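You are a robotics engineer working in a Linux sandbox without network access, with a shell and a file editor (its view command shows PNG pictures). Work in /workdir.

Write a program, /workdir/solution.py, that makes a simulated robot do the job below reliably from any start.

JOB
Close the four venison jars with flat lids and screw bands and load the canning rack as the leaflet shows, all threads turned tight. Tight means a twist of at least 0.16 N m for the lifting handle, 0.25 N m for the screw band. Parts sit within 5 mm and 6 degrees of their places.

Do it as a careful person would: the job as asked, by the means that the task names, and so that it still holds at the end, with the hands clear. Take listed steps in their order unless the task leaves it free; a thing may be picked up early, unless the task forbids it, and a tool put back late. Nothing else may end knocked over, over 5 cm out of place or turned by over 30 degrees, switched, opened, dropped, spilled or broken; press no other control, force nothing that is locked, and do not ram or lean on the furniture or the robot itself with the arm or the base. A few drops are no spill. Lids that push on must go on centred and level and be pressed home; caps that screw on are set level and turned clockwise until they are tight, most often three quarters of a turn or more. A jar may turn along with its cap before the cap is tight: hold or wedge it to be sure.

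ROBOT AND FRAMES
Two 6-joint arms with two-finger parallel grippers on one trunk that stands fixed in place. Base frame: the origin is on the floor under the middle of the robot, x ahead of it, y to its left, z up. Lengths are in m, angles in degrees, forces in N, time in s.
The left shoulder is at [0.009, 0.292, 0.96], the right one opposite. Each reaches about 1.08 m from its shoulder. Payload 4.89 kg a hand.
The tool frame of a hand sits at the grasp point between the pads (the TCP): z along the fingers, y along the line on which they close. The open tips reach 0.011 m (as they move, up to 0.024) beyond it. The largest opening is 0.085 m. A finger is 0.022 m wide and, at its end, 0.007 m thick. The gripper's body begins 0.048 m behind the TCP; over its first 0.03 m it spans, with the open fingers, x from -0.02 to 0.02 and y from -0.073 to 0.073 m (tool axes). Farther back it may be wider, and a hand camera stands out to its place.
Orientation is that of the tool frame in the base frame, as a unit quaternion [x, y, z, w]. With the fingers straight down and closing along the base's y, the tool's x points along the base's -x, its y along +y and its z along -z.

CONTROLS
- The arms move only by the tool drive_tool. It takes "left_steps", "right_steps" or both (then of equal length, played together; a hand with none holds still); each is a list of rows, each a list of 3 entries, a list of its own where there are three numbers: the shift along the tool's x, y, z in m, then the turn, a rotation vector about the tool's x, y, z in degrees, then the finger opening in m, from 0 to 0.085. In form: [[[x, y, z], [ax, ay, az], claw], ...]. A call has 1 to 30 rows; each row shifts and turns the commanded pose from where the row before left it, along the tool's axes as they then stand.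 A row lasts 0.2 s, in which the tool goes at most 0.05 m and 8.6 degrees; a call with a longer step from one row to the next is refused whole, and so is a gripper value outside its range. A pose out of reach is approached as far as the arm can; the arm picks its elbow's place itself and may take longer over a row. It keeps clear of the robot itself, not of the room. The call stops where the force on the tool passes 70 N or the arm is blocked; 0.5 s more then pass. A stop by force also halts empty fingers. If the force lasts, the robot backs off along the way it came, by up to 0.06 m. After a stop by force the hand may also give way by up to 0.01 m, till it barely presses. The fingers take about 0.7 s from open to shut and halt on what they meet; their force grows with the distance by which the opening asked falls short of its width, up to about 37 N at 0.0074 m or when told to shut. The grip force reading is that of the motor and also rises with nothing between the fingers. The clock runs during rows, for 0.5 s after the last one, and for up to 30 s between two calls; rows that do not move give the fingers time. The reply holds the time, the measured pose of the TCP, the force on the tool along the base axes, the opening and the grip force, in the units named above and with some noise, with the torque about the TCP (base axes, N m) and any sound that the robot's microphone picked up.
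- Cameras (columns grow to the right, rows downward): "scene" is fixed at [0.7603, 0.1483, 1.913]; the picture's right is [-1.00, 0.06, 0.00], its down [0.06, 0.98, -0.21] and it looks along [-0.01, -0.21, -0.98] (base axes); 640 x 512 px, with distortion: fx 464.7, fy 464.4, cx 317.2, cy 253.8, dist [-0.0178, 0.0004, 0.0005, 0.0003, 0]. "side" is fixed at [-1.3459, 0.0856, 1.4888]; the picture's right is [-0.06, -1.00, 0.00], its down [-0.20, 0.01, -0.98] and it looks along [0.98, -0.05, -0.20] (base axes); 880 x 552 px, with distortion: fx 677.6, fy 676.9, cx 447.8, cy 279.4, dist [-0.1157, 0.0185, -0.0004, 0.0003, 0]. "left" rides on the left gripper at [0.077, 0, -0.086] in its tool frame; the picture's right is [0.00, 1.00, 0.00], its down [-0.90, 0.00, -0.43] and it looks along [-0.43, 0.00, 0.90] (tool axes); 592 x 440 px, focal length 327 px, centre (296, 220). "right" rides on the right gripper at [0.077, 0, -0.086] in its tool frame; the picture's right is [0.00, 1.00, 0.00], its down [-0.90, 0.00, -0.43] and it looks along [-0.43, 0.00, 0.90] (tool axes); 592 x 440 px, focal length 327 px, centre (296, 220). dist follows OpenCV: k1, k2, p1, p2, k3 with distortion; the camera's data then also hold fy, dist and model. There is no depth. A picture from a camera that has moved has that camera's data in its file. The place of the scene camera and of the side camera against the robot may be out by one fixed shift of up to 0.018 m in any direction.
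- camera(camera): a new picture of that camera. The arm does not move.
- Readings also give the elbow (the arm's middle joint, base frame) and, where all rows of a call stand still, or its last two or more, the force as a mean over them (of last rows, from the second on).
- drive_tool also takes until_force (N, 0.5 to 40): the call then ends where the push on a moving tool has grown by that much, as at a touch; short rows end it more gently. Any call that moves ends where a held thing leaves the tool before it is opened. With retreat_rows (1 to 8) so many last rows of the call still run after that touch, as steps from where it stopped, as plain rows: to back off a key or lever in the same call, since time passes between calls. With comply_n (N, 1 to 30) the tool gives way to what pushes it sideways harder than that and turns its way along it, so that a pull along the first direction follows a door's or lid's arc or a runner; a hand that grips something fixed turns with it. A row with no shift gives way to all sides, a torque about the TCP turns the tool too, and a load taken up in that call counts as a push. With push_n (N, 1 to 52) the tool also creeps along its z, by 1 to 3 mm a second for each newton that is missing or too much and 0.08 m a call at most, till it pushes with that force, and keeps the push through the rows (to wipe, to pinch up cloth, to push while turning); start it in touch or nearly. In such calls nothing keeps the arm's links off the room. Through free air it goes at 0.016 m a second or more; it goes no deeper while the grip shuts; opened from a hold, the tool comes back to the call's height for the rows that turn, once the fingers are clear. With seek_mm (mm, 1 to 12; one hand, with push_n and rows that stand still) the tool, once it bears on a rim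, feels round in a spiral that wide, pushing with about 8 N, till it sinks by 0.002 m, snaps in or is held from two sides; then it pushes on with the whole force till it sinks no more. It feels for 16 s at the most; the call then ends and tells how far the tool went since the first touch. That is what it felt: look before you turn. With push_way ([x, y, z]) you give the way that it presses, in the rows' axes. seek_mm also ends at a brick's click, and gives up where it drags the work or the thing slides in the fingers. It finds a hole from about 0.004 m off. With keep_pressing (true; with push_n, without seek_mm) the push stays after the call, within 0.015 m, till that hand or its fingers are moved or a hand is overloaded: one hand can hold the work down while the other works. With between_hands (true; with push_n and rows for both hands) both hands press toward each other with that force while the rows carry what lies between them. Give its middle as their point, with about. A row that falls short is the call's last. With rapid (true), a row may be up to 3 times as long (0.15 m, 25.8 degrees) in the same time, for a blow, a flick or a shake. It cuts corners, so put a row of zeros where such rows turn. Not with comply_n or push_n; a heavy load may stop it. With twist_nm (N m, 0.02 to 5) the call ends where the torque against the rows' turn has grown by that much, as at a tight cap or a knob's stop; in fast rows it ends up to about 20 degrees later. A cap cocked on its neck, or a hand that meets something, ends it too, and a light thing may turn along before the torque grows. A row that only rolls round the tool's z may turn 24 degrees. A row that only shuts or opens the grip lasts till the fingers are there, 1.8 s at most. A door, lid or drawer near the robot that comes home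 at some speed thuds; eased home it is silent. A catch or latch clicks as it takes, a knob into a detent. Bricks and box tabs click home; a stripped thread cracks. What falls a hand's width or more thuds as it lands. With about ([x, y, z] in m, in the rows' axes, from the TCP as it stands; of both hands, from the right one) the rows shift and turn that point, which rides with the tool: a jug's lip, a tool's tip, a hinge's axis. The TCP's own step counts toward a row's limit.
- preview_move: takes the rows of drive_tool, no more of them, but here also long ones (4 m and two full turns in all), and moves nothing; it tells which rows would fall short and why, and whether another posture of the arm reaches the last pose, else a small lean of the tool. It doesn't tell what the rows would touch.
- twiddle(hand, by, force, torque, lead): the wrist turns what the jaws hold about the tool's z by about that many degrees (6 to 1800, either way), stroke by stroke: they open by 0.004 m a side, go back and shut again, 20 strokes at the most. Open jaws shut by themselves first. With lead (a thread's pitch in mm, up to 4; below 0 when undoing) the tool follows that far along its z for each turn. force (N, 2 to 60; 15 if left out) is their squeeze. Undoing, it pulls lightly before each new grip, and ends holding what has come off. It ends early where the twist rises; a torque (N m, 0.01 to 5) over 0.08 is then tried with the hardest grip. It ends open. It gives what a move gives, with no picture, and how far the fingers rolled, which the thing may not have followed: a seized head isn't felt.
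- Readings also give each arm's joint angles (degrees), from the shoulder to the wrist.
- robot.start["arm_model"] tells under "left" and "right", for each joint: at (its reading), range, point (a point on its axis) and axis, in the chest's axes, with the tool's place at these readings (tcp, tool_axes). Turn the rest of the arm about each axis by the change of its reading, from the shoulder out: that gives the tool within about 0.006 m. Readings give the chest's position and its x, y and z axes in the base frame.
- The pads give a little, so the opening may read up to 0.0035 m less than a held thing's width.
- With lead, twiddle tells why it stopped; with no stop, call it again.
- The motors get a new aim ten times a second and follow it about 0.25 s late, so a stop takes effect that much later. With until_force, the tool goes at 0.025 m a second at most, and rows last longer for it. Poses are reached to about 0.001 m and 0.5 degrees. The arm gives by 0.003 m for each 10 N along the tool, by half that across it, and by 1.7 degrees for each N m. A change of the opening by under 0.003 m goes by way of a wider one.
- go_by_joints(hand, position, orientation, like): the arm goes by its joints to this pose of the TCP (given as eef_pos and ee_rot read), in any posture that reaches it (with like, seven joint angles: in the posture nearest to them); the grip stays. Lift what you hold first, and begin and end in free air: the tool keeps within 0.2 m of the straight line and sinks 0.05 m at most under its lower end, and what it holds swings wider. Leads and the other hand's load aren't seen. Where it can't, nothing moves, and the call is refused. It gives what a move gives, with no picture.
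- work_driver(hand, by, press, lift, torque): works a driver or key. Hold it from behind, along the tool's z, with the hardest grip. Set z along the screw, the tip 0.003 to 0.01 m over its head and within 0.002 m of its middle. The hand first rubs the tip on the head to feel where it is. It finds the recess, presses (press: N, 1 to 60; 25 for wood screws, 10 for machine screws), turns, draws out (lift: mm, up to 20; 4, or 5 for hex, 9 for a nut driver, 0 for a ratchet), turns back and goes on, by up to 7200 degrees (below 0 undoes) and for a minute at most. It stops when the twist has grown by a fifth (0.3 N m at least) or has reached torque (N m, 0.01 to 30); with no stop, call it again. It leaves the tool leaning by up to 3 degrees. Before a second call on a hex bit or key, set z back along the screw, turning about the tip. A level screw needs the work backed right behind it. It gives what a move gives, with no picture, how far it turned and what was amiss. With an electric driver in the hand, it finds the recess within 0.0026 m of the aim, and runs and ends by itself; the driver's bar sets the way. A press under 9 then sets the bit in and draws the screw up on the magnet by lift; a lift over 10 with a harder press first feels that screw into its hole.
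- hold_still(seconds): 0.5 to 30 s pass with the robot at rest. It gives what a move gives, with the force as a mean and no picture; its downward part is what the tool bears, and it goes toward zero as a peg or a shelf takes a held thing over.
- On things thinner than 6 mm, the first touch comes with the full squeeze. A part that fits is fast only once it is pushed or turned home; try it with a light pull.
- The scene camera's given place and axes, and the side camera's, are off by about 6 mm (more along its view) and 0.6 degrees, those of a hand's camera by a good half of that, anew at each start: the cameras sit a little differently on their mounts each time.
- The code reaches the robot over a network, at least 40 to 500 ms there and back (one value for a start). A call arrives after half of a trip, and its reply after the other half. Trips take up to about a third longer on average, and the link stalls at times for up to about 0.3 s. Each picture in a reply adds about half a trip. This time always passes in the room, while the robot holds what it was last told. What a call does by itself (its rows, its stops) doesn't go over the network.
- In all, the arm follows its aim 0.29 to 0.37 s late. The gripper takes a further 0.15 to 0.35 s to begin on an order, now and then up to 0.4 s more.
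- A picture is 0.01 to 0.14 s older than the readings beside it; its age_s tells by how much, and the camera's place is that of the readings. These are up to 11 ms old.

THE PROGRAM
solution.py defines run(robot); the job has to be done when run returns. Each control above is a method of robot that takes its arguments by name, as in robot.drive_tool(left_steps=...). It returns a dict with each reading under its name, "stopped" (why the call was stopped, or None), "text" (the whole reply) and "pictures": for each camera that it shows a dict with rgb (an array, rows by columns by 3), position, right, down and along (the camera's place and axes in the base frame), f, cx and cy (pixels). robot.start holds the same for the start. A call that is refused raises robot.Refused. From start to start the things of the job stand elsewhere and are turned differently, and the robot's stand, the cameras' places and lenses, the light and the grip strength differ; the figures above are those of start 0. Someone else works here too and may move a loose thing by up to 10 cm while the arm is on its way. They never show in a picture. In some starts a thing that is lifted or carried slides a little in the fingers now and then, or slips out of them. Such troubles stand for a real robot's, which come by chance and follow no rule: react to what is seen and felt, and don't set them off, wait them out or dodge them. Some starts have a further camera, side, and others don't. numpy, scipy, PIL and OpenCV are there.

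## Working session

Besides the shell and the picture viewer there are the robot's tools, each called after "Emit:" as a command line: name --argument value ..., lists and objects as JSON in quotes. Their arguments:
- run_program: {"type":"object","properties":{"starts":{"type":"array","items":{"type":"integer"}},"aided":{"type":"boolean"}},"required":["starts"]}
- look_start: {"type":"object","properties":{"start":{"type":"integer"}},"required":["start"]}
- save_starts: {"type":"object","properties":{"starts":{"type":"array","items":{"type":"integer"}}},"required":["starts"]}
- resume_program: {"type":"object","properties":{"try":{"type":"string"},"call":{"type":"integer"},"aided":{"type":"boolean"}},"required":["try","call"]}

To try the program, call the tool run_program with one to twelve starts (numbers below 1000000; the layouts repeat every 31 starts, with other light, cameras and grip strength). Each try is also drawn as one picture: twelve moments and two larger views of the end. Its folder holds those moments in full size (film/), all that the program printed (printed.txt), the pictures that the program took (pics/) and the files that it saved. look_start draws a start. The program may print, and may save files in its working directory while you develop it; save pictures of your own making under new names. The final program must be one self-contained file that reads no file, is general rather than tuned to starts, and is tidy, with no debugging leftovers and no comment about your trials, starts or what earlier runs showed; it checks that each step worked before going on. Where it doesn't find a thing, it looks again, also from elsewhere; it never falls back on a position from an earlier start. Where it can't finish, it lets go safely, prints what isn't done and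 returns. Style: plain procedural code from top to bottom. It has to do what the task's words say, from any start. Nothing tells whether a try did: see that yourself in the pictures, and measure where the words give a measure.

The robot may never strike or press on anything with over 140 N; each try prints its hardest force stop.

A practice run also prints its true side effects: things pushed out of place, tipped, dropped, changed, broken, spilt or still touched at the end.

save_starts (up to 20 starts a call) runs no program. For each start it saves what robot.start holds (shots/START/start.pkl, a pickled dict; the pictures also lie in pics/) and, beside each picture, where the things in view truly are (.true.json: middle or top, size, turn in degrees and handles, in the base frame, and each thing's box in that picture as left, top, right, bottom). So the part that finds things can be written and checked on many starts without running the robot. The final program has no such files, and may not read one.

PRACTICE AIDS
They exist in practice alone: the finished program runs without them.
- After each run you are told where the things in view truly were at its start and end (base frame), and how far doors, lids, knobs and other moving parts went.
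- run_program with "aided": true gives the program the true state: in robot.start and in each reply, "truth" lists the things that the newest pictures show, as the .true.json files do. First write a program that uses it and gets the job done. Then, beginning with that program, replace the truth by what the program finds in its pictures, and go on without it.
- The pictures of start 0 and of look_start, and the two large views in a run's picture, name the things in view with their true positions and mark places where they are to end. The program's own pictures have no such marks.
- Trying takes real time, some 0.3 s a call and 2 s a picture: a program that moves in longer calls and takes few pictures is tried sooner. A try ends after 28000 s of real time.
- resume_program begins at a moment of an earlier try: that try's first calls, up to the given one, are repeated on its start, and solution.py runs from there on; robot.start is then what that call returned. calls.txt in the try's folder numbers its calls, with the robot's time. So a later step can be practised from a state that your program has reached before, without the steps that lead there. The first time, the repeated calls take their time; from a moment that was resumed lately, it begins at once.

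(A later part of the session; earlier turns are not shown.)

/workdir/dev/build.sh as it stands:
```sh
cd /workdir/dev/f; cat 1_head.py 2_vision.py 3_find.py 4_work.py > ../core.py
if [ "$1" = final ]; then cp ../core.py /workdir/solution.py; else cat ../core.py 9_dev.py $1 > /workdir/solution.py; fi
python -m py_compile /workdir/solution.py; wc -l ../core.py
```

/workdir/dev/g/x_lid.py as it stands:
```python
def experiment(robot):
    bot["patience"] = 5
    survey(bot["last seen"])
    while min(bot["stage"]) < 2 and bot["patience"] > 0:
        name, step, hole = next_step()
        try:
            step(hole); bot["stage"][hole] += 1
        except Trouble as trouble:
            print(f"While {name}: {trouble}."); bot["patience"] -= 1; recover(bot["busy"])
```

Emit:
run_program --starts '[35,37,41,42,43,45,52,53,54,55,56,57]' --aided true

```text
start 35: the program crashed; ended at 661 s after 277 calls; force stops 0; side effects: jar lid is still touched; picture: runs/043_start35/film.png
truly, at the start (base frame, m): canning rack middle [0.667, 0.0, 0.938], turned -43.0 degrees; venison jar middle [0.495, 0.127, 0.96], turned -28.0 degrees; flat lid middle [0.953, -0.084, 0.932], turned -31.0 degrees; venison jar middle [0.614, 0.179, 0.96], turned 30.0 degrees; flat lid middle [1.026, -0.128, 0.932], turned -31.0 degrees; venison jar middle [0.51, 0.261, 0.96], turned 83.0 degrees; flat lid middle [0.907, -0.159, 0.932], turned -31.0 degrees; venison jar middle [0.679, 0.311, 0.96], turned 146.0 degrees; flat lid middle [0.98, -0.204, 0.932], turned -31.0 degrees; lifting handle middle [0.824, 0.074, 0.923], turned 31.0 degrees; screw band middle [0.752, -0.166, 0.922], turned -63.0 degrees; screw band middle [0.811, -0.234, 0.922], turned -41.0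 degrees; screw band middle [0.876, -0.318, 0.922], turned 151.0 degrees; screw band middle [0.806, -0.089, 0.922], turned -41.0 degrees
truly, at the end (base frame, m): canning rack middle [0.667, 0.0, 0.938], turned -43.0 degrees; venison jar middle [0.668, -0.065, 0.966], turned -8.0 degrees; flat lid middle [0.667, -0.066, 1.011], turned -25.0 degrees; venison jar middle [0.731, 0.001, 0.966], turned 41.0 degrees; flat lid middle [1.026, -0.128, 0.932], turned -31.0 degrees; venison jar middle [0.665, 0.065, 0.966], turned 88.0 degrees; flat lid middle [0.731, 0.0, 1.011], turned -22.0 degrees; venison jar middle [0.6, -0.002, 0.966], turned 146.0 degrees; flat lid middle [0.895, -0.258, 0.917], turned -104.0 degrees; lifting handle middle [0.824, 0.074, 0.923], turned 31.0 degrees; screw band middle [0.752, -0.166, 0.922], turned -63.0 degrees; screw band middle [0.811, -0.234, 0.922], turned -41.0 degrees; screw band middle [0.875, -0.319, 0.922], turned 151.0 degrees; screw band middle [0.806, -0.089, 0.922], turned -41.0 degrees; ribbed draining board middle [0.967, -0.144, 0.922], turned -31.0 degrees; leaflet middle [1.107, 0.063, 1.09], turned -45.0 degrees
[600.9] While laying a lid: the lid slipped out of the fingers.
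Traceback (most recent call last):
  File "solution.py", line 1309, in run
    _run(_R(robot))
    ~~~~^^^^^^^^^^^
  File "solution.py", line 1238, in run
    undone = follow_leaflet()
  File "solution.py", line 1214, in follow_leaflet
    step(hole)
    ~~~~^^^^^^
  File "solution.py", line 1051, in lay_lid
    turn_over(lid)
    ~~~~~~~~~^^^^^
  File "solution.py", line 980, in turn_over
    pick("right", lid)
    ~~~~^^^^^^^^^^^^^^
  File "solution.py", line 885, in pick
    move(side, here + 0.012 * UP)
    ~~~~^^^^^^^^^^^^^^^^^^^^^^^^^
  File "solution.py", line 1293, in g
    r = f(*a, **k); after(r, *a, **k); return r
  File "solution.py", line 208, in move
    stopped = drive(side, rows, **options)
  File "solution.py", line 182, in drive
    bot["now"] = bot["robot"].drive_tool(**{side + "_steps": rows[first:first + 30]}, **options)
                 ~~~~~~~~~~~~~~~~~~~~~~~^^^^^^^^^^^^^^^^^^^^^^^^^^^^^^^^^^^^^^^^^^^^^^^^^^^^^^^^
  File "solution.py", line 1282, in drive_tool
    k = _fault(k)
  File "solution.py", line 1321, in _fault
    held["far"] = g.uniform(0.04, 0.10) if key not in _F["done"] and g.random() < _P[held["kind"]] else 1e9
                                                                                  ~~^^^^^^^^^^^^^^
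KeyError: 'upturned lid'

start 37: the program ran to its end; ended at 1079 s after 414 calls; force stops 0; side effects: none; picture: runs/043_start37/film.png
truly, at the start (base frame, m): canning rack middle [0.679, 0.023, 0.938], turned -43.0 degrees; venison jar middle [0.49, 0.129, 0.96], turned -70.0 degrees; flat lid middle [0.964, -0.092, 0.932], turned -57.0 degrees; venison jar middle [0.581, 0.2, 0.96], turned 37.0 degrees; flat lid middle [1.012, -0.164, 0.932], turned -57.0 degrees; venison jar middle [0.464, 0.326, 0.96], turned 93.0 degrees; flat lid middle [0.891, -0.14, 0.932], turned -57.0 degrees; venison jar middle [0.646, 0.347, 0.96], turned -179.0 degrees; flat lid middle [0.938, -0.212, 0.932], turned -57.0 degrees; lifting handle middle [0.751, 0.171, 0.923], turned 43.0 degrees; screw band middle [0.738, -0.158, 0.922], turned -64.0 degrees; screw band middle [0.807, -0.242, 0.922], turned -32.0 degrees; screw band middle [0.884, -0.313, 0.922], turned -26.0 degrees; screw band middle [0.81, -0.069, 0.922], turned -37.0 degrees
truly, at the end (base frame, m): canning rack middle [0.679, 0.023, 0.938], turned -43.0 degrees; venison jar middle [0.681, -0.043, 0.966], turned -54.0 degrees; flat lid middle [0.681, -0.043, 1.011], turned -87.0 degrees; venison jar middle [0.745, 0.024, 0.966], turned 47.0 degrees; flat lid middle [0.614, 0.022, 1.011], turned -86.0 degrees; venison jar middle [0.614, 0.022, 0.966], turned 90.0 degrees; flat lid middle [0.744, 0.024, 1.011], turned -114.0 degrees; venison jar middle [0.677, 0.087, 0.966], turned 177.0 degrees; flat lid middle [0.676, 0.087, 1.011], turned -48.0 degrees; lifting handle middle [0.751, 0.171, 0.923], turned 43.0 degrees; screw band middle [0.738, -0.158, 0.922], turned -64.0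 degrees; screw band middle [0.806, -0.242, 0.922], turned -32.0 degrees; screw band middle [0.884, -0.313, 0.922], turned -26.0 degrees; screw band middle [0.81, -0.069, 0.922], turned -37.0 degrees
[563.2] While laying a lid: the lid slipped out of the fingers.
[696.2] While laying a lid: the lid slipped out of the fingers.
[834.2] While laying a lid: the lid slipped out of the fingers.
[966.9] While laying a lid: the lid slipped out of the fingers.
[1079.1] Not done: screwing a band on and what follows it.

start 41: the program ran to its end; ended at 1088 s after 464 calls; force stops 0; side effects: none; picture: runs/043_start41/film.png
truly, at the start (base frame, m): canning rack middle [0.633, 0.107, 0.938], turned -44.0 degrees; venison jar middle [0.473, 0.245, 0.96], turned -36.0 degrees; flat lid middle [0.927, -0.008, 0.932], turned -48.0 degrees; venison jar middle [0.606, 0.331, 0.96], turned 44.0 degrees; flat lid middle [0.985, -0.072, 0.932], turned -48.0 degrees; venison jar middle [0.436, 0.37, 0.96], turned -161.0 degrees; flat lid middle [0.862, -0.067, 0.932], turned -48.0 degrees; venison jar middle [0.675, 0.454, 0.96], turned 167.0 degrees; flat lid middle [0.92, -0.131, 0.932], turned -48.0 degrees; lifting handle middle [0.715, 0.25, 0.923], turned 44.0 degrees; screw band middle [0.695, -0.075, 0.922], turned -50.0 degrees; screw band middle [0.759, -0.148, 0.922], turned -29.0 degrees; screw band middle [0.852, -0.21, 0.922], turned 178.0 degrees; screw band middle [0.818, 0.031, 0.922], turned -52.0 degrees; steel mixing bowl middle [0.863, 0.368, 0.976], turned -45.0 degrees
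truly, at the end (base frame, m): canning rack middle [0.633, 0.107, 0.938], turned -44.0 degrees; venison jar middle [0.699, 0.108, 0.966], turned -30.0 degrees; flat lid middle [0.633, 0.042, 1.011], turned -66.0 degrees; venison jar middle [0.632, 0.042, 0.966], turned 40.0 degrees; flat lid middle [0.569, 0.109, 1.011], turned -79.0 degrees; venison jar middle [0.633, 0.172, 0.966], turned -174.0 degrees; flat lid middle [0.698, 0.108, 1.011], turned -39.0 degrees; venison jar middle [0.569, 0.109, 0.966], turned 148.0 degrees; flat lid middle [0.634, 0.172, 1.011], turned 49.0 degrees; lifting handle middle [0.715, 0.25, 0.923], turned 44.0 degrees; screw band middle [0.695, -0.075, 0.922], turned -50.0 degrees; screw band middle [0.759, -0.148, 0.922], turned -29.0 degrees; screw band middle [0.852, -0.212, 0.922], turned 179.0 degrees; screw band middle [0.818, 0.031, 0.922], turned -52.0 degrees
[502.9] While laying a lid: the lid slipped out of the fingers.
[615.8] While laying a lid: the lid slipped out of the fingers.
[725.3] While laying a lid: the lid slipped out of the fingers.
[772.5] While laying a lid: the fingers did not close on the lid.
[879.8] While laying a lid: the lid slipped out of the fingers.
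[932.3] While laying a lid: the lid is not between the fingers.
[978.4] While laying a lid: the lid is not between the fingers.
[1087.8] Not done: screwing a band on and what follows it.

start 42: the program crashed; ended at 800 s after 288 calls; force stops 0; side effects: jar lid is still touched; picture: runs/043_start42/film.png
truly, at the start (base frame, m): canning rack middle [0.644, 0.052, 0.938], turned -38.0 degrees; venison jar middle [0.46, 0.111, 0.96], turned -52.0 degrees; flat lid middle [0.938, -0.057, 0.932], turned -49.0 degrees; venison jar middle [0.554, 0.202, 0.96], turned 22.0 degrees; flat lid middle [0.994, -0.122, 0.932], turned -49.0 degrees; venison jar middle [0.478, 0.271, 0.96], turned 100.0 degrees; flat lid middle [0.871, -0.115, 0.932], turned -49.0 degrees; venison jar middle [0.639, 0.371, 0.96], turned -178.0 degrees; flat lid middle [0.927, -0.18, 0.932], turned -49.0 degrees; lifting handle middle [0.716, 0.206, 0.923], turned 43.0 degrees; screw band middle [0.734, -0.124, 0.922], turned -47.0 degrees; screw band middle [0.783, -0.188, 0.922], turned -47.0 degrees; screw band middle [0.847, -0.268, 0.922], turned -67.0 degrees; screw band middle [0.818, -0.033, 0.922], turned -48.0 degrees
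truly, at the end (base frame, m): canning rack middle [0.644, 0.052, 0.938], turned -38.0 degrees; venison jar middle [0.652, -0.012, 0.966], turned -23.0 degrees; flat lid middle [0.89, -0.081, 0.928], turned -35.0 degrees; venison jar middle [0.709, 0.061, 0.966], turned 33.0 degrees; flat lid middle [0.994, -0.123, 0.932], turned -49.0 degrees; venison jar middle [0.636, 0.117, 0.966], turned 109.0 degrees; flat lid middle [0.709, 0.061, 1.011], turned 158.0 degrees; venison jar middle [0.578, 0.044, 0.966], turned -180.0 degrees; flat lid middle [0.927, -0.18, 0.932], turned -49.0 degrees; lifting handle middle [0.716, 0.206, 0.923], turned 43.0 degrees; screw band middle [0.732, -0.124, 0.922], turned -46.0 degrees; screw band middle [0.782, -0.19, 0.922], turned -47.0 degrees; screw band middle [0.847, -0.268, 0.922], turned -67.0 degrees; screw band middle [0.818, -0.033, 0.922], turned -48.0 degrees; ribbed draining board middle [0.933, -0.119, 0.922], turned -49.0 degrees; leaflet middle [1.072, 0.099, 1.09], turned -45.0 degrees
truly, parts that move: kitchen scale tare button slides from 0 (shut) to 2 (open) mm: -0 at the start, -0 to -0 on the way, -0 at the end
[286.9] While loading a jar: the jar is no longer where it was.
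[594.1] While laying a lid: the lid slipped out of the fingers.
[730.2] While laying a lid: the lid slipped out of the fingers.
Traceback (most recent call last):
  File "solution.py", line 1309, in run
    _run(_R(robot))
    ~~~~^^^^^^^^^^^
  File "solution.py", line 1238, in run
    undone = follow_leaflet()
  File "solution.py", line 1214, in follow_leaflet
    step(hole)
    ~~~~^^^^^^
  File "solution.py", line 1051, in lay_lid
    turn_over(lid)
    ~~~~~~~~~^^^^^
  File "solution.py", line 980, in turn_over
    pick("right", lid)
    ~~~~^^^^^^^^^^^^^^
  File "solution.py", line 885, in pick
    move(side, here + 0.012 * UP)
    ~~~~^^^^^^^^^^^^^^^^^^^^^^^^^
  File "solution.py", line 1293, in g
    r = f(*a, **k); after(r, *a, **k); return r
  File "solution.py", line 208, in move
    stopped = drive(side, rows, **options)
  File "solution.py", line 182, in drive
    bot["now"] = bot["robot"].drive_tool(**{side + "_steps": rows[first:first + 30]}, **options)
                 ~~~~~~~~~~~~~~~~~~~~~~~^^^^^^^^^^^^^^^^^^^^^^^^^^^^^^^^^^^^^^^^^^^^^^^^^^^^^^^^
  File "solution.py", line 1282, in drive_tool
    k = _fault(k)
  File "solution.py", line 1321, in _fault
    held["far"] = g.uniform(0.04, 0.10) if key not in _F["done"] and g.random() < _P[held["kind"]] else 1e9
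                                                                                  ~~^^^^^^^^^^^^^^
KeyError: 'upturned lid'

start 43: the program ran to its end; ended at 903 s after 356 calls; force stops 0; side effects: none; picture: runs/043_start43/film.png
truly, at the start (base frame, m): canning rack middle [0.657, -0.008, 0.938], turned -45.0 degrees; venison jar middle [0.455, 0.06, 0.96], turned -39.0 degrees; flat lid middle [0.971, -0.095, 0.932], turned -54.0 degrees; venison jar middle [0.57, 0.143, 0.96], turned 27.0 degrees; flat lid middle [1.021, -0.165, 0.932], turned -54.0 degrees; venison jar middle [0.483, 0.193, 0.96], turned 113.0 degrees; flat lid middle [0.899, -0.146, 0.932], turned -54.0 degrees; venison jar middle [0.671, 0.307, 0.96], turned 136.0 degrees; flat lid middle [0.949, -0.216, 0.932], turned -54.0 degrees; lifting handle middle [0.716, 0.136, 0.923], turned 43.0 degrees; screw band middle [0.721, -0.195, 0.922], turned -51.0 degrees; screw band middle [0.817, -0.223, 0.922], turned -30.0 degrees; screw band middle [0.86, -0.318, 0.922], turned 0.0 degrees; screw band middle [0.795, -0.107, 0.922], turned -46.0 degrees
truly, at the end (base frame, m): canning rack middle [0.657, -0.008, 0.938], turned -45.0 degrees; venison jar middle [0.656, -0.072, 0.966], turned -11.0 degrees; flat lid middle [0.657, -0.072, 1.011], turned -106.0 degrees; venison jar middle [0.722, -0.008, 0.966], turned 43.0 degrees; flat lid middle [0.591, -0.007, 1.011], turned -42.0 degrees; venison jar middle [0.657, 0.056, 0.966], turned 125.0 degrees; flat lid middle [0.721, -0.009, 1.011], turned -46.0 degrees; venison jar middle [0.591, -0.007, 0.966], turned 134.0 degrees; flat lid middle [0.658, 0.055, 1.011], turned -85.0 degrees; lifting handle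 middle [0.716, 0.136, 0.923], turned 43.0 degrees; screw band middle [0.721, -0.195, 0.922], turned -51.0 degrees; screw band middle [0.817, -0.223, 0.922], turned -30.0 degrees; screw band middle [0.86, -0.318, 0.922], turned 0.0 degrees; screw band middle [0.795, -0.107, 0.922], turned -46.0 degrees; kitchen scale tare button middle [0.452, 0.629, 0.933], slid to -0.0 (shut 0.0, open 0.002); kitchen scale middle [0.474, 0.728, 0.923], turned -45.0 degrees
truly, parts that move: kitchen scale tare button slides from 0 (shut) to 2 (open) mm: -0 at the start, -0 to -0 on the way, -0 at the end
[593.0] While laying a lid: the lid slipped out of the fingers.
[732.0] While laying a lid: the lid slipped out of the fingers.
[903.3] Not done: screwing a band on and what follows it.

start 45: the program crashed; ended at 1140 s after 447 calls; force stops 0; side effects: jar drainer is still touched; jar lid is still touched; picture: runs/043_start45/film.png
truly, at the start (base frame, m): canning rack middle [0.609, 0.156, 0.938], turned -46.0 degrees; venison jar middle [0.429, 0.255, 0.96], turned -52.0 degrees; flat lid middle [0.865, 0.052, 0.932], turned -34.0 degrees; venison jar middle [0.545, 0.323, 0.96], turned -2.0 degrees; flat lid middle [0.936, 0.004, 0.932], turned -34.0 degrees; venison jar middle [0.435, 0.402, 0.96], turned 121.0 degrees; flat lid middle [0.816, -0.02, 0.932], turned -34.0 degrees; venison jar middle [0.559, 0.484, 0.96], turned 159.0 degrees; flat lid middle [0.887, -0.069, 0.932], turned -34.0 degrees; lifting handle middle [0.681, 0.312, 0.923], turned 43.0 degrees; screw band middle [0.657, -0.028, 0.922], turned -44.0 degrees; screw band middle [0.742, -0.097, 0.922], turned 115.0 degrees; screw band middle [0.816, -0.165, 0.922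], turned -32.0 degrees; screw band middle [0.738, 0.059, 0.922], turned -45.0 degrees; steel mixing bowl middle [0.827, 0.403, 0.976], turned -45.0 degrees
truly, at the end (base frame, m): canning rack middle [0.609, 0.156, 0.938], turned -46.0 degrees; venison jar middle [0.608, 0.091, 0.966], turned -51.0 degrees; flat lid middle [0.607, 0.091, 1.011], turned -63.0 degrees; venison jar middle [0.674, 0.155, 0.966], turned -8.0 degrees; flat lid middle [0.875, 0.006, 0.922], turned -40.0 degrees; venison jar middle [0.61, 0.22, 0.966], turned 101.0 degrees; flat lid middle [0.673, 0.155, 1.011], turned -18.0 degrees; venison jar middle [0.544, 0.158, 0.966], turned 139.0 degrees; flat lid middle [0.609, 0.221, 1.011], turned -31.0 degrees; lifting handle middle [0.681, 0.312, 0.923], turned 43.0 degrees; screw band middle [0.657, -0.028, 0.922], turned -44.0 degrees; screw band middle [0.742, -0.097, 0.922], turned 115.0 degrees; screw band middle [0.816, -0.165, 0.922], turned -32.0 degrees; screw band middle [0.738, 0.059, 0.922], turned -45.0 degrees; ribbed draining board middle [0.887, -0.002, 0.922], turned -37.0 degrees; leaflet middle [1.036, 0.205, 1.09], turned -45.0 degrees
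[520.1] While laying a lid: the lid slipped out of the fingers.
[633.4] While laying a lid: the lid slipped out of the fingers.
[769.2] While laying a lid: the lid slipped out of the fingers.
[826.5] While laying a lid: the lid is not between the fingers.
[957.6] While laying a lid: the lid slipped out of the fingers.
[1018.0] While laying a lid: the upturned lid is no longer where it was.
[1072.3] While laying a lid: the upturned lid is not between the fingers.
Traceback (most recent call last):
  File "solution.py", line 1309, in run
    _run(_R(robot))
    ~~~~^^^^^^^^^^^
  File "solution.py", line 1238, in run
    undone = follow_leaflet()
  File "solution.py", line 1214, in follow_leaflet
    step(hole)
    ~~~~^^^^^^
  File "solution.py", line 1051, in lay_lid
    turn_over(lid)
    ~~~~~~~~~^^^^^
  File "solution.py", line 980, in turn_over
    pick("right", lid)
    ~~~~^^^^^^^^^^^^^^
  File "solution.py", line 885, in pick
    move(side, here + 0.012 * UP)
    ~~~~^^^^^^^^^^^^^^^^^^^^^^^^^
  File "solution.py", line 1293, in g
    r = f(*a, **k); after(r, *a, **k); return r
  File "solution.py", line 208, in move
    stopped = drive(side, rows, **options)
  File "solution.py", line 182, in drive
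    bot["now"] = bot["robot"].drive_tool(**{side + "_steps": rows[first:first + 30]}, **options)
                 ~~~~~~~~~~~~~~~~~~~~~~~^^^^^^^^^^^^^^^^^^^^^^^^^^^^^^^^^^^^^^^^^^^^^^^^^^^^^^^^
  File "solution.py", line 1282, in drive_tool
    k = _fault(k)
  File "solution.py", line 1321, in _fault
    held["far"] = g.uniform(0.04, 0.10) if key not in _F["done"] and g.random() < _P[held["kind"]] else 1e9
                                                                                  ~~^^^^^^^^^^^^^^
KeyError: 'upturned lid'

start 52: the program ran to its end; ended at 1109 s after 450 calls; force stops 0; side effects: none; picture: runs/043_start52/film.png
truly, at the start (base frame, m): canning rack middle [0.622, 0.098, 0.938], turned -45.0 degrees; venison jar middle [0.413, 0.165, 0.96], turned -47.0 degrees; flat lid middle [0.888, -0.046, 0.932], turned -46.0 degrees; venison jar middle [0.525, 0.244, 0.96], turned 27.0 degrees; flat lid middle [0.947, -0.107, 0.932], turned -46.0 degrees; venison jar middle [0.443, 0.328, 0.96], turned 103.0 degrees; flat lid middle [0.824, -0.107, 0.932], turned -46.0 degrees; venison jar middle [0.541, 0.435, 0.96], turned -160.0 degrees; flat lid middle [0.884, -0.169, 0.932], turned -46.0 degrees; lifting handle middle [0.681, 0.242, 0.923], turned 43.0 degrees; screw band middle [0.658, -0.08, 0.922], turned -45.0 degrees; screw band middle [0.748, -0.177, 0.922], turned -98.0 degrees; screw band middle [0.819, -0.248, 0.922], turned 60.0 degrees; screw band middle [0.771, 0.019, 0.922], turned -39.0 degrees; steel mixing bowl middle [0.827, 0.332, 0.976], turned -45.0 degrees
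truly, at the end (base frame, m): canning rack middle [0.622, 0.098, 0.938], turned -45.0 degrees; venison jar middle [0.619, 0.033, 0.966], turned -34.0 degrees; flat lid middle [0.62, 0.032, 1.011], turned -56.0 degrees; venison jar middle [0.688, 0.099, 0.966], turned 33.0 degrees; flat lid middle [0.555, 0.099, 1.011], turned -73.0 degrees; venison jar middle [0.622, 0.164, 0.966], turned 97.0 degrees; flat lid middle [0.688, 0.1, 1.011], turned -27.0 degrees; venison jar middle [0.556, 0.099, 0.966], turned -178.0 degrees; flat lid middle [0.622, 0.164, 1.011], turned -93.0 degrees; lifting handle middle [0.681, 0.242, 0.923], turned 43.0 degrees; screw band middle [0.658, -0.08, 0.922], turned -45.0 degrees; screw band middle [0.748, -0.177, 0.922], turned -98.0 degrees; screw band middle [0.819, -0.248, 0.922], turned 60.0 degrees; screw band middle [0.771, 0.019, 0.922], turned -39.0 degrees
[607.9] While laying a lid: the lid slipped out of the fingers.
[661.8] While laying a lid: the lid is not between the fingers.
[723.3] While laying a lid: the lid is not between the fingers.
[857.2] While laying a lid: the lid slipped out of the fingers.
[990.3] While laying a lid: the lid slipped out of the fingers.
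[1109.3] Not done: screwing a band on and what follows it.

start 53: the program ran to its end; ended at 1000 s after 370 calls; force stops 0; side effects: none; picture: runs/043_start53/film.png
truly, at the start (base frame, m): canning rack middle [0.571, 0.121, 0.938], turned -46.0 degrees; venison jar middle [0.397, 0.197, 0.96], turned -51.0 degrees; flat lid middle [0.889, 0.03, 0.932], turned -43.0 degrees; venison jar middle [0.501, 0.278, 0.96], turned 28.0 degrees; flat lid middle [0.951, -0.028, 0.932], turned -43.0 degrees; venison jar middle [0.395, 0.359, 0.96], turned 116.0 degrees; flat lid middle [0.828, -0.034, 0.932], turned -43.0 degrees; venison jar middle [0.588, 0.432, 0.96], turned 164.0 degrees; flat lid middle [0.891, -0.093, 0.932], turned -43.0 degrees; lifting handle middle [0.637, 0.271, 0.923], turned 44.0 degrees; screw band middle [0.63, -0.047, 0.922], turned 125.0 degrees; screw band middle [0.71, -0.122, 0.922], turned -37.0 degrees; screw band middle [0.801, -0.166, 0.922], turned -14.0 degrees; screw band middle [0.782, 0.066, 0.922], turned -29.0 degrees; steel mixing bowl middle [0.792, 0.368, 0.976], turned -45.0 degrees; ribbed draining board middle [0.89, -0.031, 0.922], turned -43.0 degrees
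truly, at the end (base frame, m): canning rack middle [0.571, 0.121, 0.938], turned -46.0 degrees; venison jar middle [0.57, 0.056, 0.966], turned -38.0 degrees; flat lid middle [0.57, 0.056, 1.011], turned -85.0 degrees; venison jar middle [0.636, 0.118, 0.966], turned 28.0 degrees; flat lid middle [0.506, 0.124, 1.011], turned -28.0 degrees; venison jar middle [0.572, 0.186, 0.966], turned 101.0 degrees; flat lid middle [0.636, 0.117, 1.011], turned 2.0 degrees; venison jar middle [0.505, 0.124, 0.966], turned 147.0 degrees; flat lid middle [0.573, 0.186, 1.011], turned -63.0 degrees; lifting handle middle [0.637, 0.271, 0.923], turned 44.0 degrees; screw band middle [0.63, -0.047, 0.922], turned 125.0 degrees; screw band middle [0.71, -0.122, 0.922], turned -37.0 degrees; screw band middle [0.797, -0.171, 0.922], turned -12.0 degrees; screw band middle [0.782, 0.066, 0.922], turned -29.0 degrees
[552.6] While laying a lid: the lid slipped out of the fingers.
[679.0] While laying a lid: the lid slipped out of the fingers.
[819.3] While laying a lid: the lid slipped out of the fingers.
[999.5] Not done: screwing a band on and what follows it.

start 54: the program ran to its end; ended at 853 s after 345 calls; force stops 0; side effects: none; picture: runs/043_start54/film.png
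truly, at the start (base frame, m): canning rack middle [0.526, 0.009, 0.938], turned -46.0 degrees; venison jar middle [0.392, 0.101, 0.96], turned -52.0 degrees; flat lid middle [0.806, -0.106, 0.932], turned -39.0 degrees; venison jar middle [0.492, 0.21, 0.96], turned 44.0 degrees; flat lid middle [0.873, -0.159, 0.932], turned -39.0 degrees; venison jar middle [0.306, 0.128, 0.96], turned -136.0 degrees; flat lid middle [0.751, -0.174, 0.932], turned -39.0 degrees; venison jar middle [0.517, 0.369, 0.96], turned 163.0 degrees; flat lid middle [0.818, -0.228, 0.932], turned -39.0 degrees; lifting handle middle [0.604, 0.167, 0.923], turned 54.0 degrees; screw band middle [0.609, -0.158, 0.922], turned -40.0 degrees; screw band middle [0.679, -0.251, 0.922], turned -44.0 degrees; screw band middle [0.742, -0.311, 0.922], turned -43.0 degrees; screw band middle [0.671, -0.07, 0.922], turned -42.0 degrees; steel mixing bowl middle [0.757, 0.262, 0.976], turned -45.0 degrees; measuring jug middle [0.629, 0.587, 0.986], turned 115.0 degrees
truly, at the end (base frame, m): canning rack middle [0.526, 0.009, 0.938], turned -46.0 degrees; venison jar middle [0.591, 0.009, 0.966], turned -27.0 degrees; flat lid middle [0.526, -0.055, 1.011], turned -26.0 degrees; venison jar middle [0.525, -0.055, 0.966], turned 53.0 degrees; flat lid middle [0.461, 0.01, 1.011], turned -25.0 degrees; venison jar middle [0.526, 0.073, 0.966], turned -103.0 degrees; flat lid middle [0.59, 0.009, 1.011], turned -82.0 degrees; venison jar middle [0.46, 0.01, 0.966], turned 152.0 degrees; flat lid middle [0.527, 0.072, 1.011], turned -17.0 degrees; lifting handle middle [0.604, 0.167, 0.923], turned 54.0 degrees; screw band middle [0.609, -0.158, 0.922], turned -40.0 degrees; screw band middle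 [0.679, -0.251, 0.922], turned -44.0 degrees; screw band middle [0.742, -0.311, 0.922], turned -43.0 degrees; screw band middle [0.671, -0.07, 0.922], turned -42.0 degrees; measuring jug middle [0.629, 0.587, 0.986], turned 115.0 degrees
[518.3] While laying a lid: the lid slipped out of the fingers.
[649.6] While laying a lid: the lid slipped out of the fingers.
[852.5] Not done: screwing a band on and what follows it.

start 55: the program crashed; ended at 893 s after 327 calls; force stops 0; side effects: jar lid is still touched; picture: runs/043_start55/film.png
truly, at the start (base frame, m): canning rack middle [0.655, 0.06, 0.938], turned -44.0 degrees; venison jar middle [0.451, 0.129, 0.96], turned -56.0 degrees; flat lid middle [0.931, -0.06, 0.932], turned -59.0 degrees; venison jar middle [0.54, 0.179, 0.96], turned 15.0 degrees; flat lid middle [0.975, -0.134, 0.932], turned -59.0 degrees; venison jar middle [0.489, 0.271, 0.96], turned 67.0 degrees; flat lid middle [0.855, -0.105, 0.932], turned -59.0 degrees; venison jar middle [0.662, 0.386, 0.96], turned -171.0 degrees; flat lid middle [0.9, -0.179, 0.932], turned -59.0 degrees; lifting handle middle [0.716, 0.206, 0.923], turned 43.0 degrees; screw band middle [0.71, -0.101, 0.922], turned -44.0 degrees; screw band middle [0.772, -0.21, 0.922], turned -43.0 degrees; screw band middle [0.837, -0.269, 0.922], turned 123.0 degrees; screw band middle [0.785, -0.031, 0.922], turned -51.0 degrees; steel mixing bowl middle [0.863, 0.297, 0.976], turned -45.0 degrees
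truly, at the end (base frame, m): canning rack middle [0.655, 0.06, 0.938], turned -44.0 degrees; venison jar middle [0.654, -0.006, 0.966], turned -35.0 degrees; flat lid middle [0.881, -0.075, 0.928], turned -67.0 degrees; venison jar middle [0.72, 0.062, 0.966], turned 28.0 degrees; flat lid middle [0.975, -0.134, 0.932], turned -59.0 degrees; venison jar middle [0.654, 0.125, 0.966], turned 70.0 degrees; flat lid middle [0.72, 0.062, 1.011], turned -48.0 degrees; venison jar middle [0.59, 0.059, 0.966], turned -121.0 degrees; flat lid middle [0.9, -0.179, 0.932], turned -59.0 degrees; lifting handle middle [0.716, 0.204, 0.923], turned 42.0 degrees; screw band middle [0.71, -0.101, 0.922], turned -44.0 degrees; screw band middle [0.772, -0.21, 0.922], turned -43.0 degrees; screw band middle [0.837, -0.269, 0.922], turned 123.0 degrees; screw band middle [0.785, -0.031, 0.922], turned -51.0 degrees; ribbed draining board middle [0.915, -0.12, 0.922], turned -59.0 degrees; leaflet middle [1.067, 0.088, 1.09], turned -45.0 degrees
[465.9] While loading a jar: the jar slipped out of the fingers.
[821.1] While laying a lid: the lid slipped out of the fingers.
Traceback (most recent call last):
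  File "solution.py", line 1309, in run
    _run(_R(robot))
    ~~~~^^^^^^^^^^^
  File "solution.py", line 1238, in run
    undone = follow_leaflet()
  File "solution.py", line 1214, in follow_leaflet
    step(hole)
    ~~~~^^^^^^
  File "solution.py", line 1051, in lay_lid
    turn_over(lid)
    ~~~~~~~~~^^^^^
  File "solution.py", line 980, in turn_over
    pick("right", lid)
    ~~~~^^^^^^^^^^^^^^
  File "solution.py", line 885, in pick
    move(side, here + 0.012 * UP)
    ~~~~^^^^^^^^^^^^^^^^^^^^^^^^^
  File "solution.py", line 1293, in g
    r = f(*a, **k); after(r, *a, **k); return r
  File "solution.py", line 208, in move
    stopped = drive(side, rows, **options)
  File "solution.py", line 182, in drive
    bot["now"] = bot["robot"].drive_tool(**{side + "_steps": rows[first:first + 30]}, **options)
                 ~~~~~~~~~~~~~~~~~~~~~~~^^^^^^^^^^^^^^^^^^^^^^^^^^^^^^^^^^^^^^^^^^^^^^^^^^^^^^^^
  File "solution.py", line 1282, in drive_tool
    k = _fault(k)
  File "solution.py", line 1321, in _fault
    held["far"] = g.uniform(0.04, 0.10) if key not in _F["done"] and g.random() < _P[held["kind"]] else 1e9
                                                                                  ~~^^^^^^^^^^^^^^
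KeyError: 'upturned lid'

start 56: the program crashed; ended at 697 s after 235 calls; force stops 0; side effects: jar lid is still touched; picture: runs/043_start56/film.png
truly, at the start (base frame, m): canning rack middle [0.622, 0.098, 0.938], turned -45.0 degrees; venison jar middle [0.411, 0.176, 0.96], turned -37.0 degrees; flat lid middle [0.889, -0.032, 0.932], turned -50.0 degrees; venison jar middle [0.501, 0.227, 0.96], turned 46.0 degrees; flat lid middle [0.944, -0.097, 0.932], turned -50.0 degrees; venison jar middle [0.415, 0.326, 0.96], turned 171.0 degrees; flat lid middle [0.822, -0.088, 0.932], turned -50.0 degrees; venison jar middle [0.599, 0.433, 0.96], turned 142.0 degrees; flat lid middle [0.877, -0.154, 0.932], turned -50.0 degrees; lifting handle middle [0.681, 0.242, 0.923], turned 43.0 degrees; screw band middle [0.653, -0.097, 0.922], turned -40.0 degrees; screw band middle [0.703, -0.169, 0.922], turned 43.0 degrees; screw band middle [0.8, -0.228, 0.922], turned -41.0 degrees; screw band middle [0.741, -0.023, 0.922], turned -31.0 degrees
truly, at the end (base frame, m): canning rack middle [0.622, 0.098, 0.938], turned -45.0 degrees; venison jar middle [0.622, 0.032, 0.966], turned -19.0 degrees; flat lid middle [0.834, -0.054, 0.929], turned -45.0 degrees; venison jar middle [0.685, 0.098, 0.966], turned 53.0 degrees; flat lid middle [0.944, -0.097, 0.932], turned -50.0 degrees; venison jar middle [0.621, 0.163, 0.966], turned 164.0 degrees; flat lid middle [0.684, 0.098, 1.011], turned -38.0 degrees; venison jar middle [0.556, 0.099, 0.966], turned 125.0 degrees; flat lid middle [0.877, -0.154, 0.932], turned -50.0 degrees; lifting handle middle [0.681, 0.242, 0.923], turned 43.0 degrees; screw band middle [0.653, -0.097, 0.922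], turned -40.0 degrees; screw band middle [0.703, -0.169, 0.922], turned 43.0 degrees; screw band middle [0.8, -0.228, 0.922], turned -41.0 degrees; screw band middle [0.741, -0.023, 0.922], turned -31.0 degrees; ribbed draining board middle [0.883, -0.093, 0.922], turned -50.0 degrees; leaflet middle [1.05, 0.141, 1.09], turned -45.0 degrees
truly, parts that move: kitchen scale tare button slides from 0 (shut) to 2 (open) mm: -0 at the start, -0 to -0 on the way, -0 at the end
[623.6] While laying a lid: the lid slipped out of the fingers.
Traceback (most recent call last):
  File "solution.py", line 1309, in run
    _run(_R(robot))
    ~~~~^^^^^^^^^^^
  File "solution.py", line 1238, in run
    undone = follow_leaflet()
  File "solution.py", line 1214, in follow_leaflet
    step(hole)
    ~~~~^^^^^^
  File "solution.py", line 1051, in lay_lid
    turn_over(lid)
    ~~~~~~~~~^^^^^
  File "solution.py", line 980, in turn_over
    pick("right", lid)
    ~~~~^^^^^^^^^^^^^^
  File "solution.py", line 885, in pick
    move(side, here + 0.012 * UP)
    ~~~~^^^^^^^^^^^^^^^^^^^^^^^^^
  File "solution.py", line 1293, in g
    r = f(*a, **k); after(r, *a, **k); return r
  File "solution.py", line 208, in move
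    stopped = drive(side, rows, **options)
  File "solution.py", line 182, in drive
    bot["now"] = bot["robot"].drive_tool(**{side + "_steps": rows[first:first + 30]}, **options)
                 ~~~~~~~~~~~~~~~~~~~~~~~^^^^^^^^^^^^^^^^^^^^^^^^^^^^^^^^^^^^^^^^^^^^^^^^^^^^^^^^
  File "solution.py", line 1282, in drive_tool
    k = _fault(k)
  File "solution.py", line 1321, in _fault
    held["far"] = g.uniform(0.04, 0.10) if key not in _F["done"] and g.random() < _P[held["kind"]] else 1e9
                                                                                  ~~^^^^^^^^^^^^^^
KeyError: 'upturned lid'

start 57: the program ran to its end; ended at 917 s after 376 calls; force stops 0; side effects: none; picture: runs/043_start57/film.png
truly, at the start (base frame, m): canning rack middle [0.655, 0.05, 0.938], turned -45.0 degrees; venison jar middle [0.465, 0.103, 0.96], turned -38.0 degrees; flat lid middle [0.902, -0.065, 0.932], turned -44.0 degrees; venison jar middle [0.542, 0.164, 0.96], turned 27.0 degrees; flat lid middle [0.963, -0.124, 0.932], turned -44.0 degrees; venison jar middle [0.418, 0.247, 0.96], turned 13.0 degrees; flat lid middle [0.84, -0.128, 0.932], turned -44.0 degrees; venison jar middle [0.52, 0.35, 0.96], turned -173.0 degrees; flat lid middle [0.902, -0.188, 0.932], turned -44.0 degrees; lifting handle middle [0.716, 0.206, 0.923], turned 43.0 degrees; screw band middle [0.713, -0.127, 0.922], turned -53.0 degrees; screw band middle [0.783, -0.194, 0.922], turned -43.0 degrees; screw band middle [0.842, -0.277, 0.922], turned 43.0 degrees; screw band middle [0.776, -0.06, 0.922], turned -46.0 degrees; steel mixing bowl middle [0.863, 0.297, 0.976], turned -45.0 degrees
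truly, at the end (base frame, m): canning rack middle [0.655, 0.05, 0.938], turned -45.0 degrees; venison jar middle [0.656, -0.014, 0.966], turned -15.0 degrees; flat lid middle [0.656, -0.014, 1.011], turned 145.0 degrees; venison jar middle [0.721, 0.05, 0.966], turned 29.0 degrees; flat lid middle [0.589, 0.05, 1.011], turned -29.0 degrees; venison jar middle [0.654, 0.116, 0.966], turned 19.0 degrees; flat lid middle [0.721, 0.05, 1.011], turned -84.0 degrees; venison jar middle [0.59, 0.05, 0.966], turned 179.0 degrees; flat lid middle [0.655, 0.116, 1.011], turned -29.0 degrees; lifting handle middle [0.716, 0.206, 0.923], turned 43.0 degrees; screw band middle [0.713, -0.127, 0.922], turned -53.0 degrees; screw band middle [0.781, -0.196, 0.922], turned -42.0 degrees; screw band middle [0.842, -0.277, 0.922], turned 43.0 degrees; screw band middle [0.776, -0.06, 0.922], turned -46.0 degrees
[520.2] While laying a lid: the lid slipped out of the fingers.
[650.6] While laying a lid: the lid slipped out of the fingers.
[819.3] While laying a lid: the lid slipped out of the fingers.
[917.1] Not done: screwing a band on and what follows it.
```

```bash
cd /workdir; sed -i 's/^_P = .*/_P = {"jar": 0, "lid": 0.6, "upturned lid": 0, "band": 0, "handle": 0}/' dev/f/x_lid.py; bash dev/build.sh x_lid.py; grep -n "^_P" solution.py
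```

```text
1247 ../core.py
1330:_P = {"jar": 0, "lid": 0.6, "upturned lid": 0, "band": 0, "handle": 0}
```

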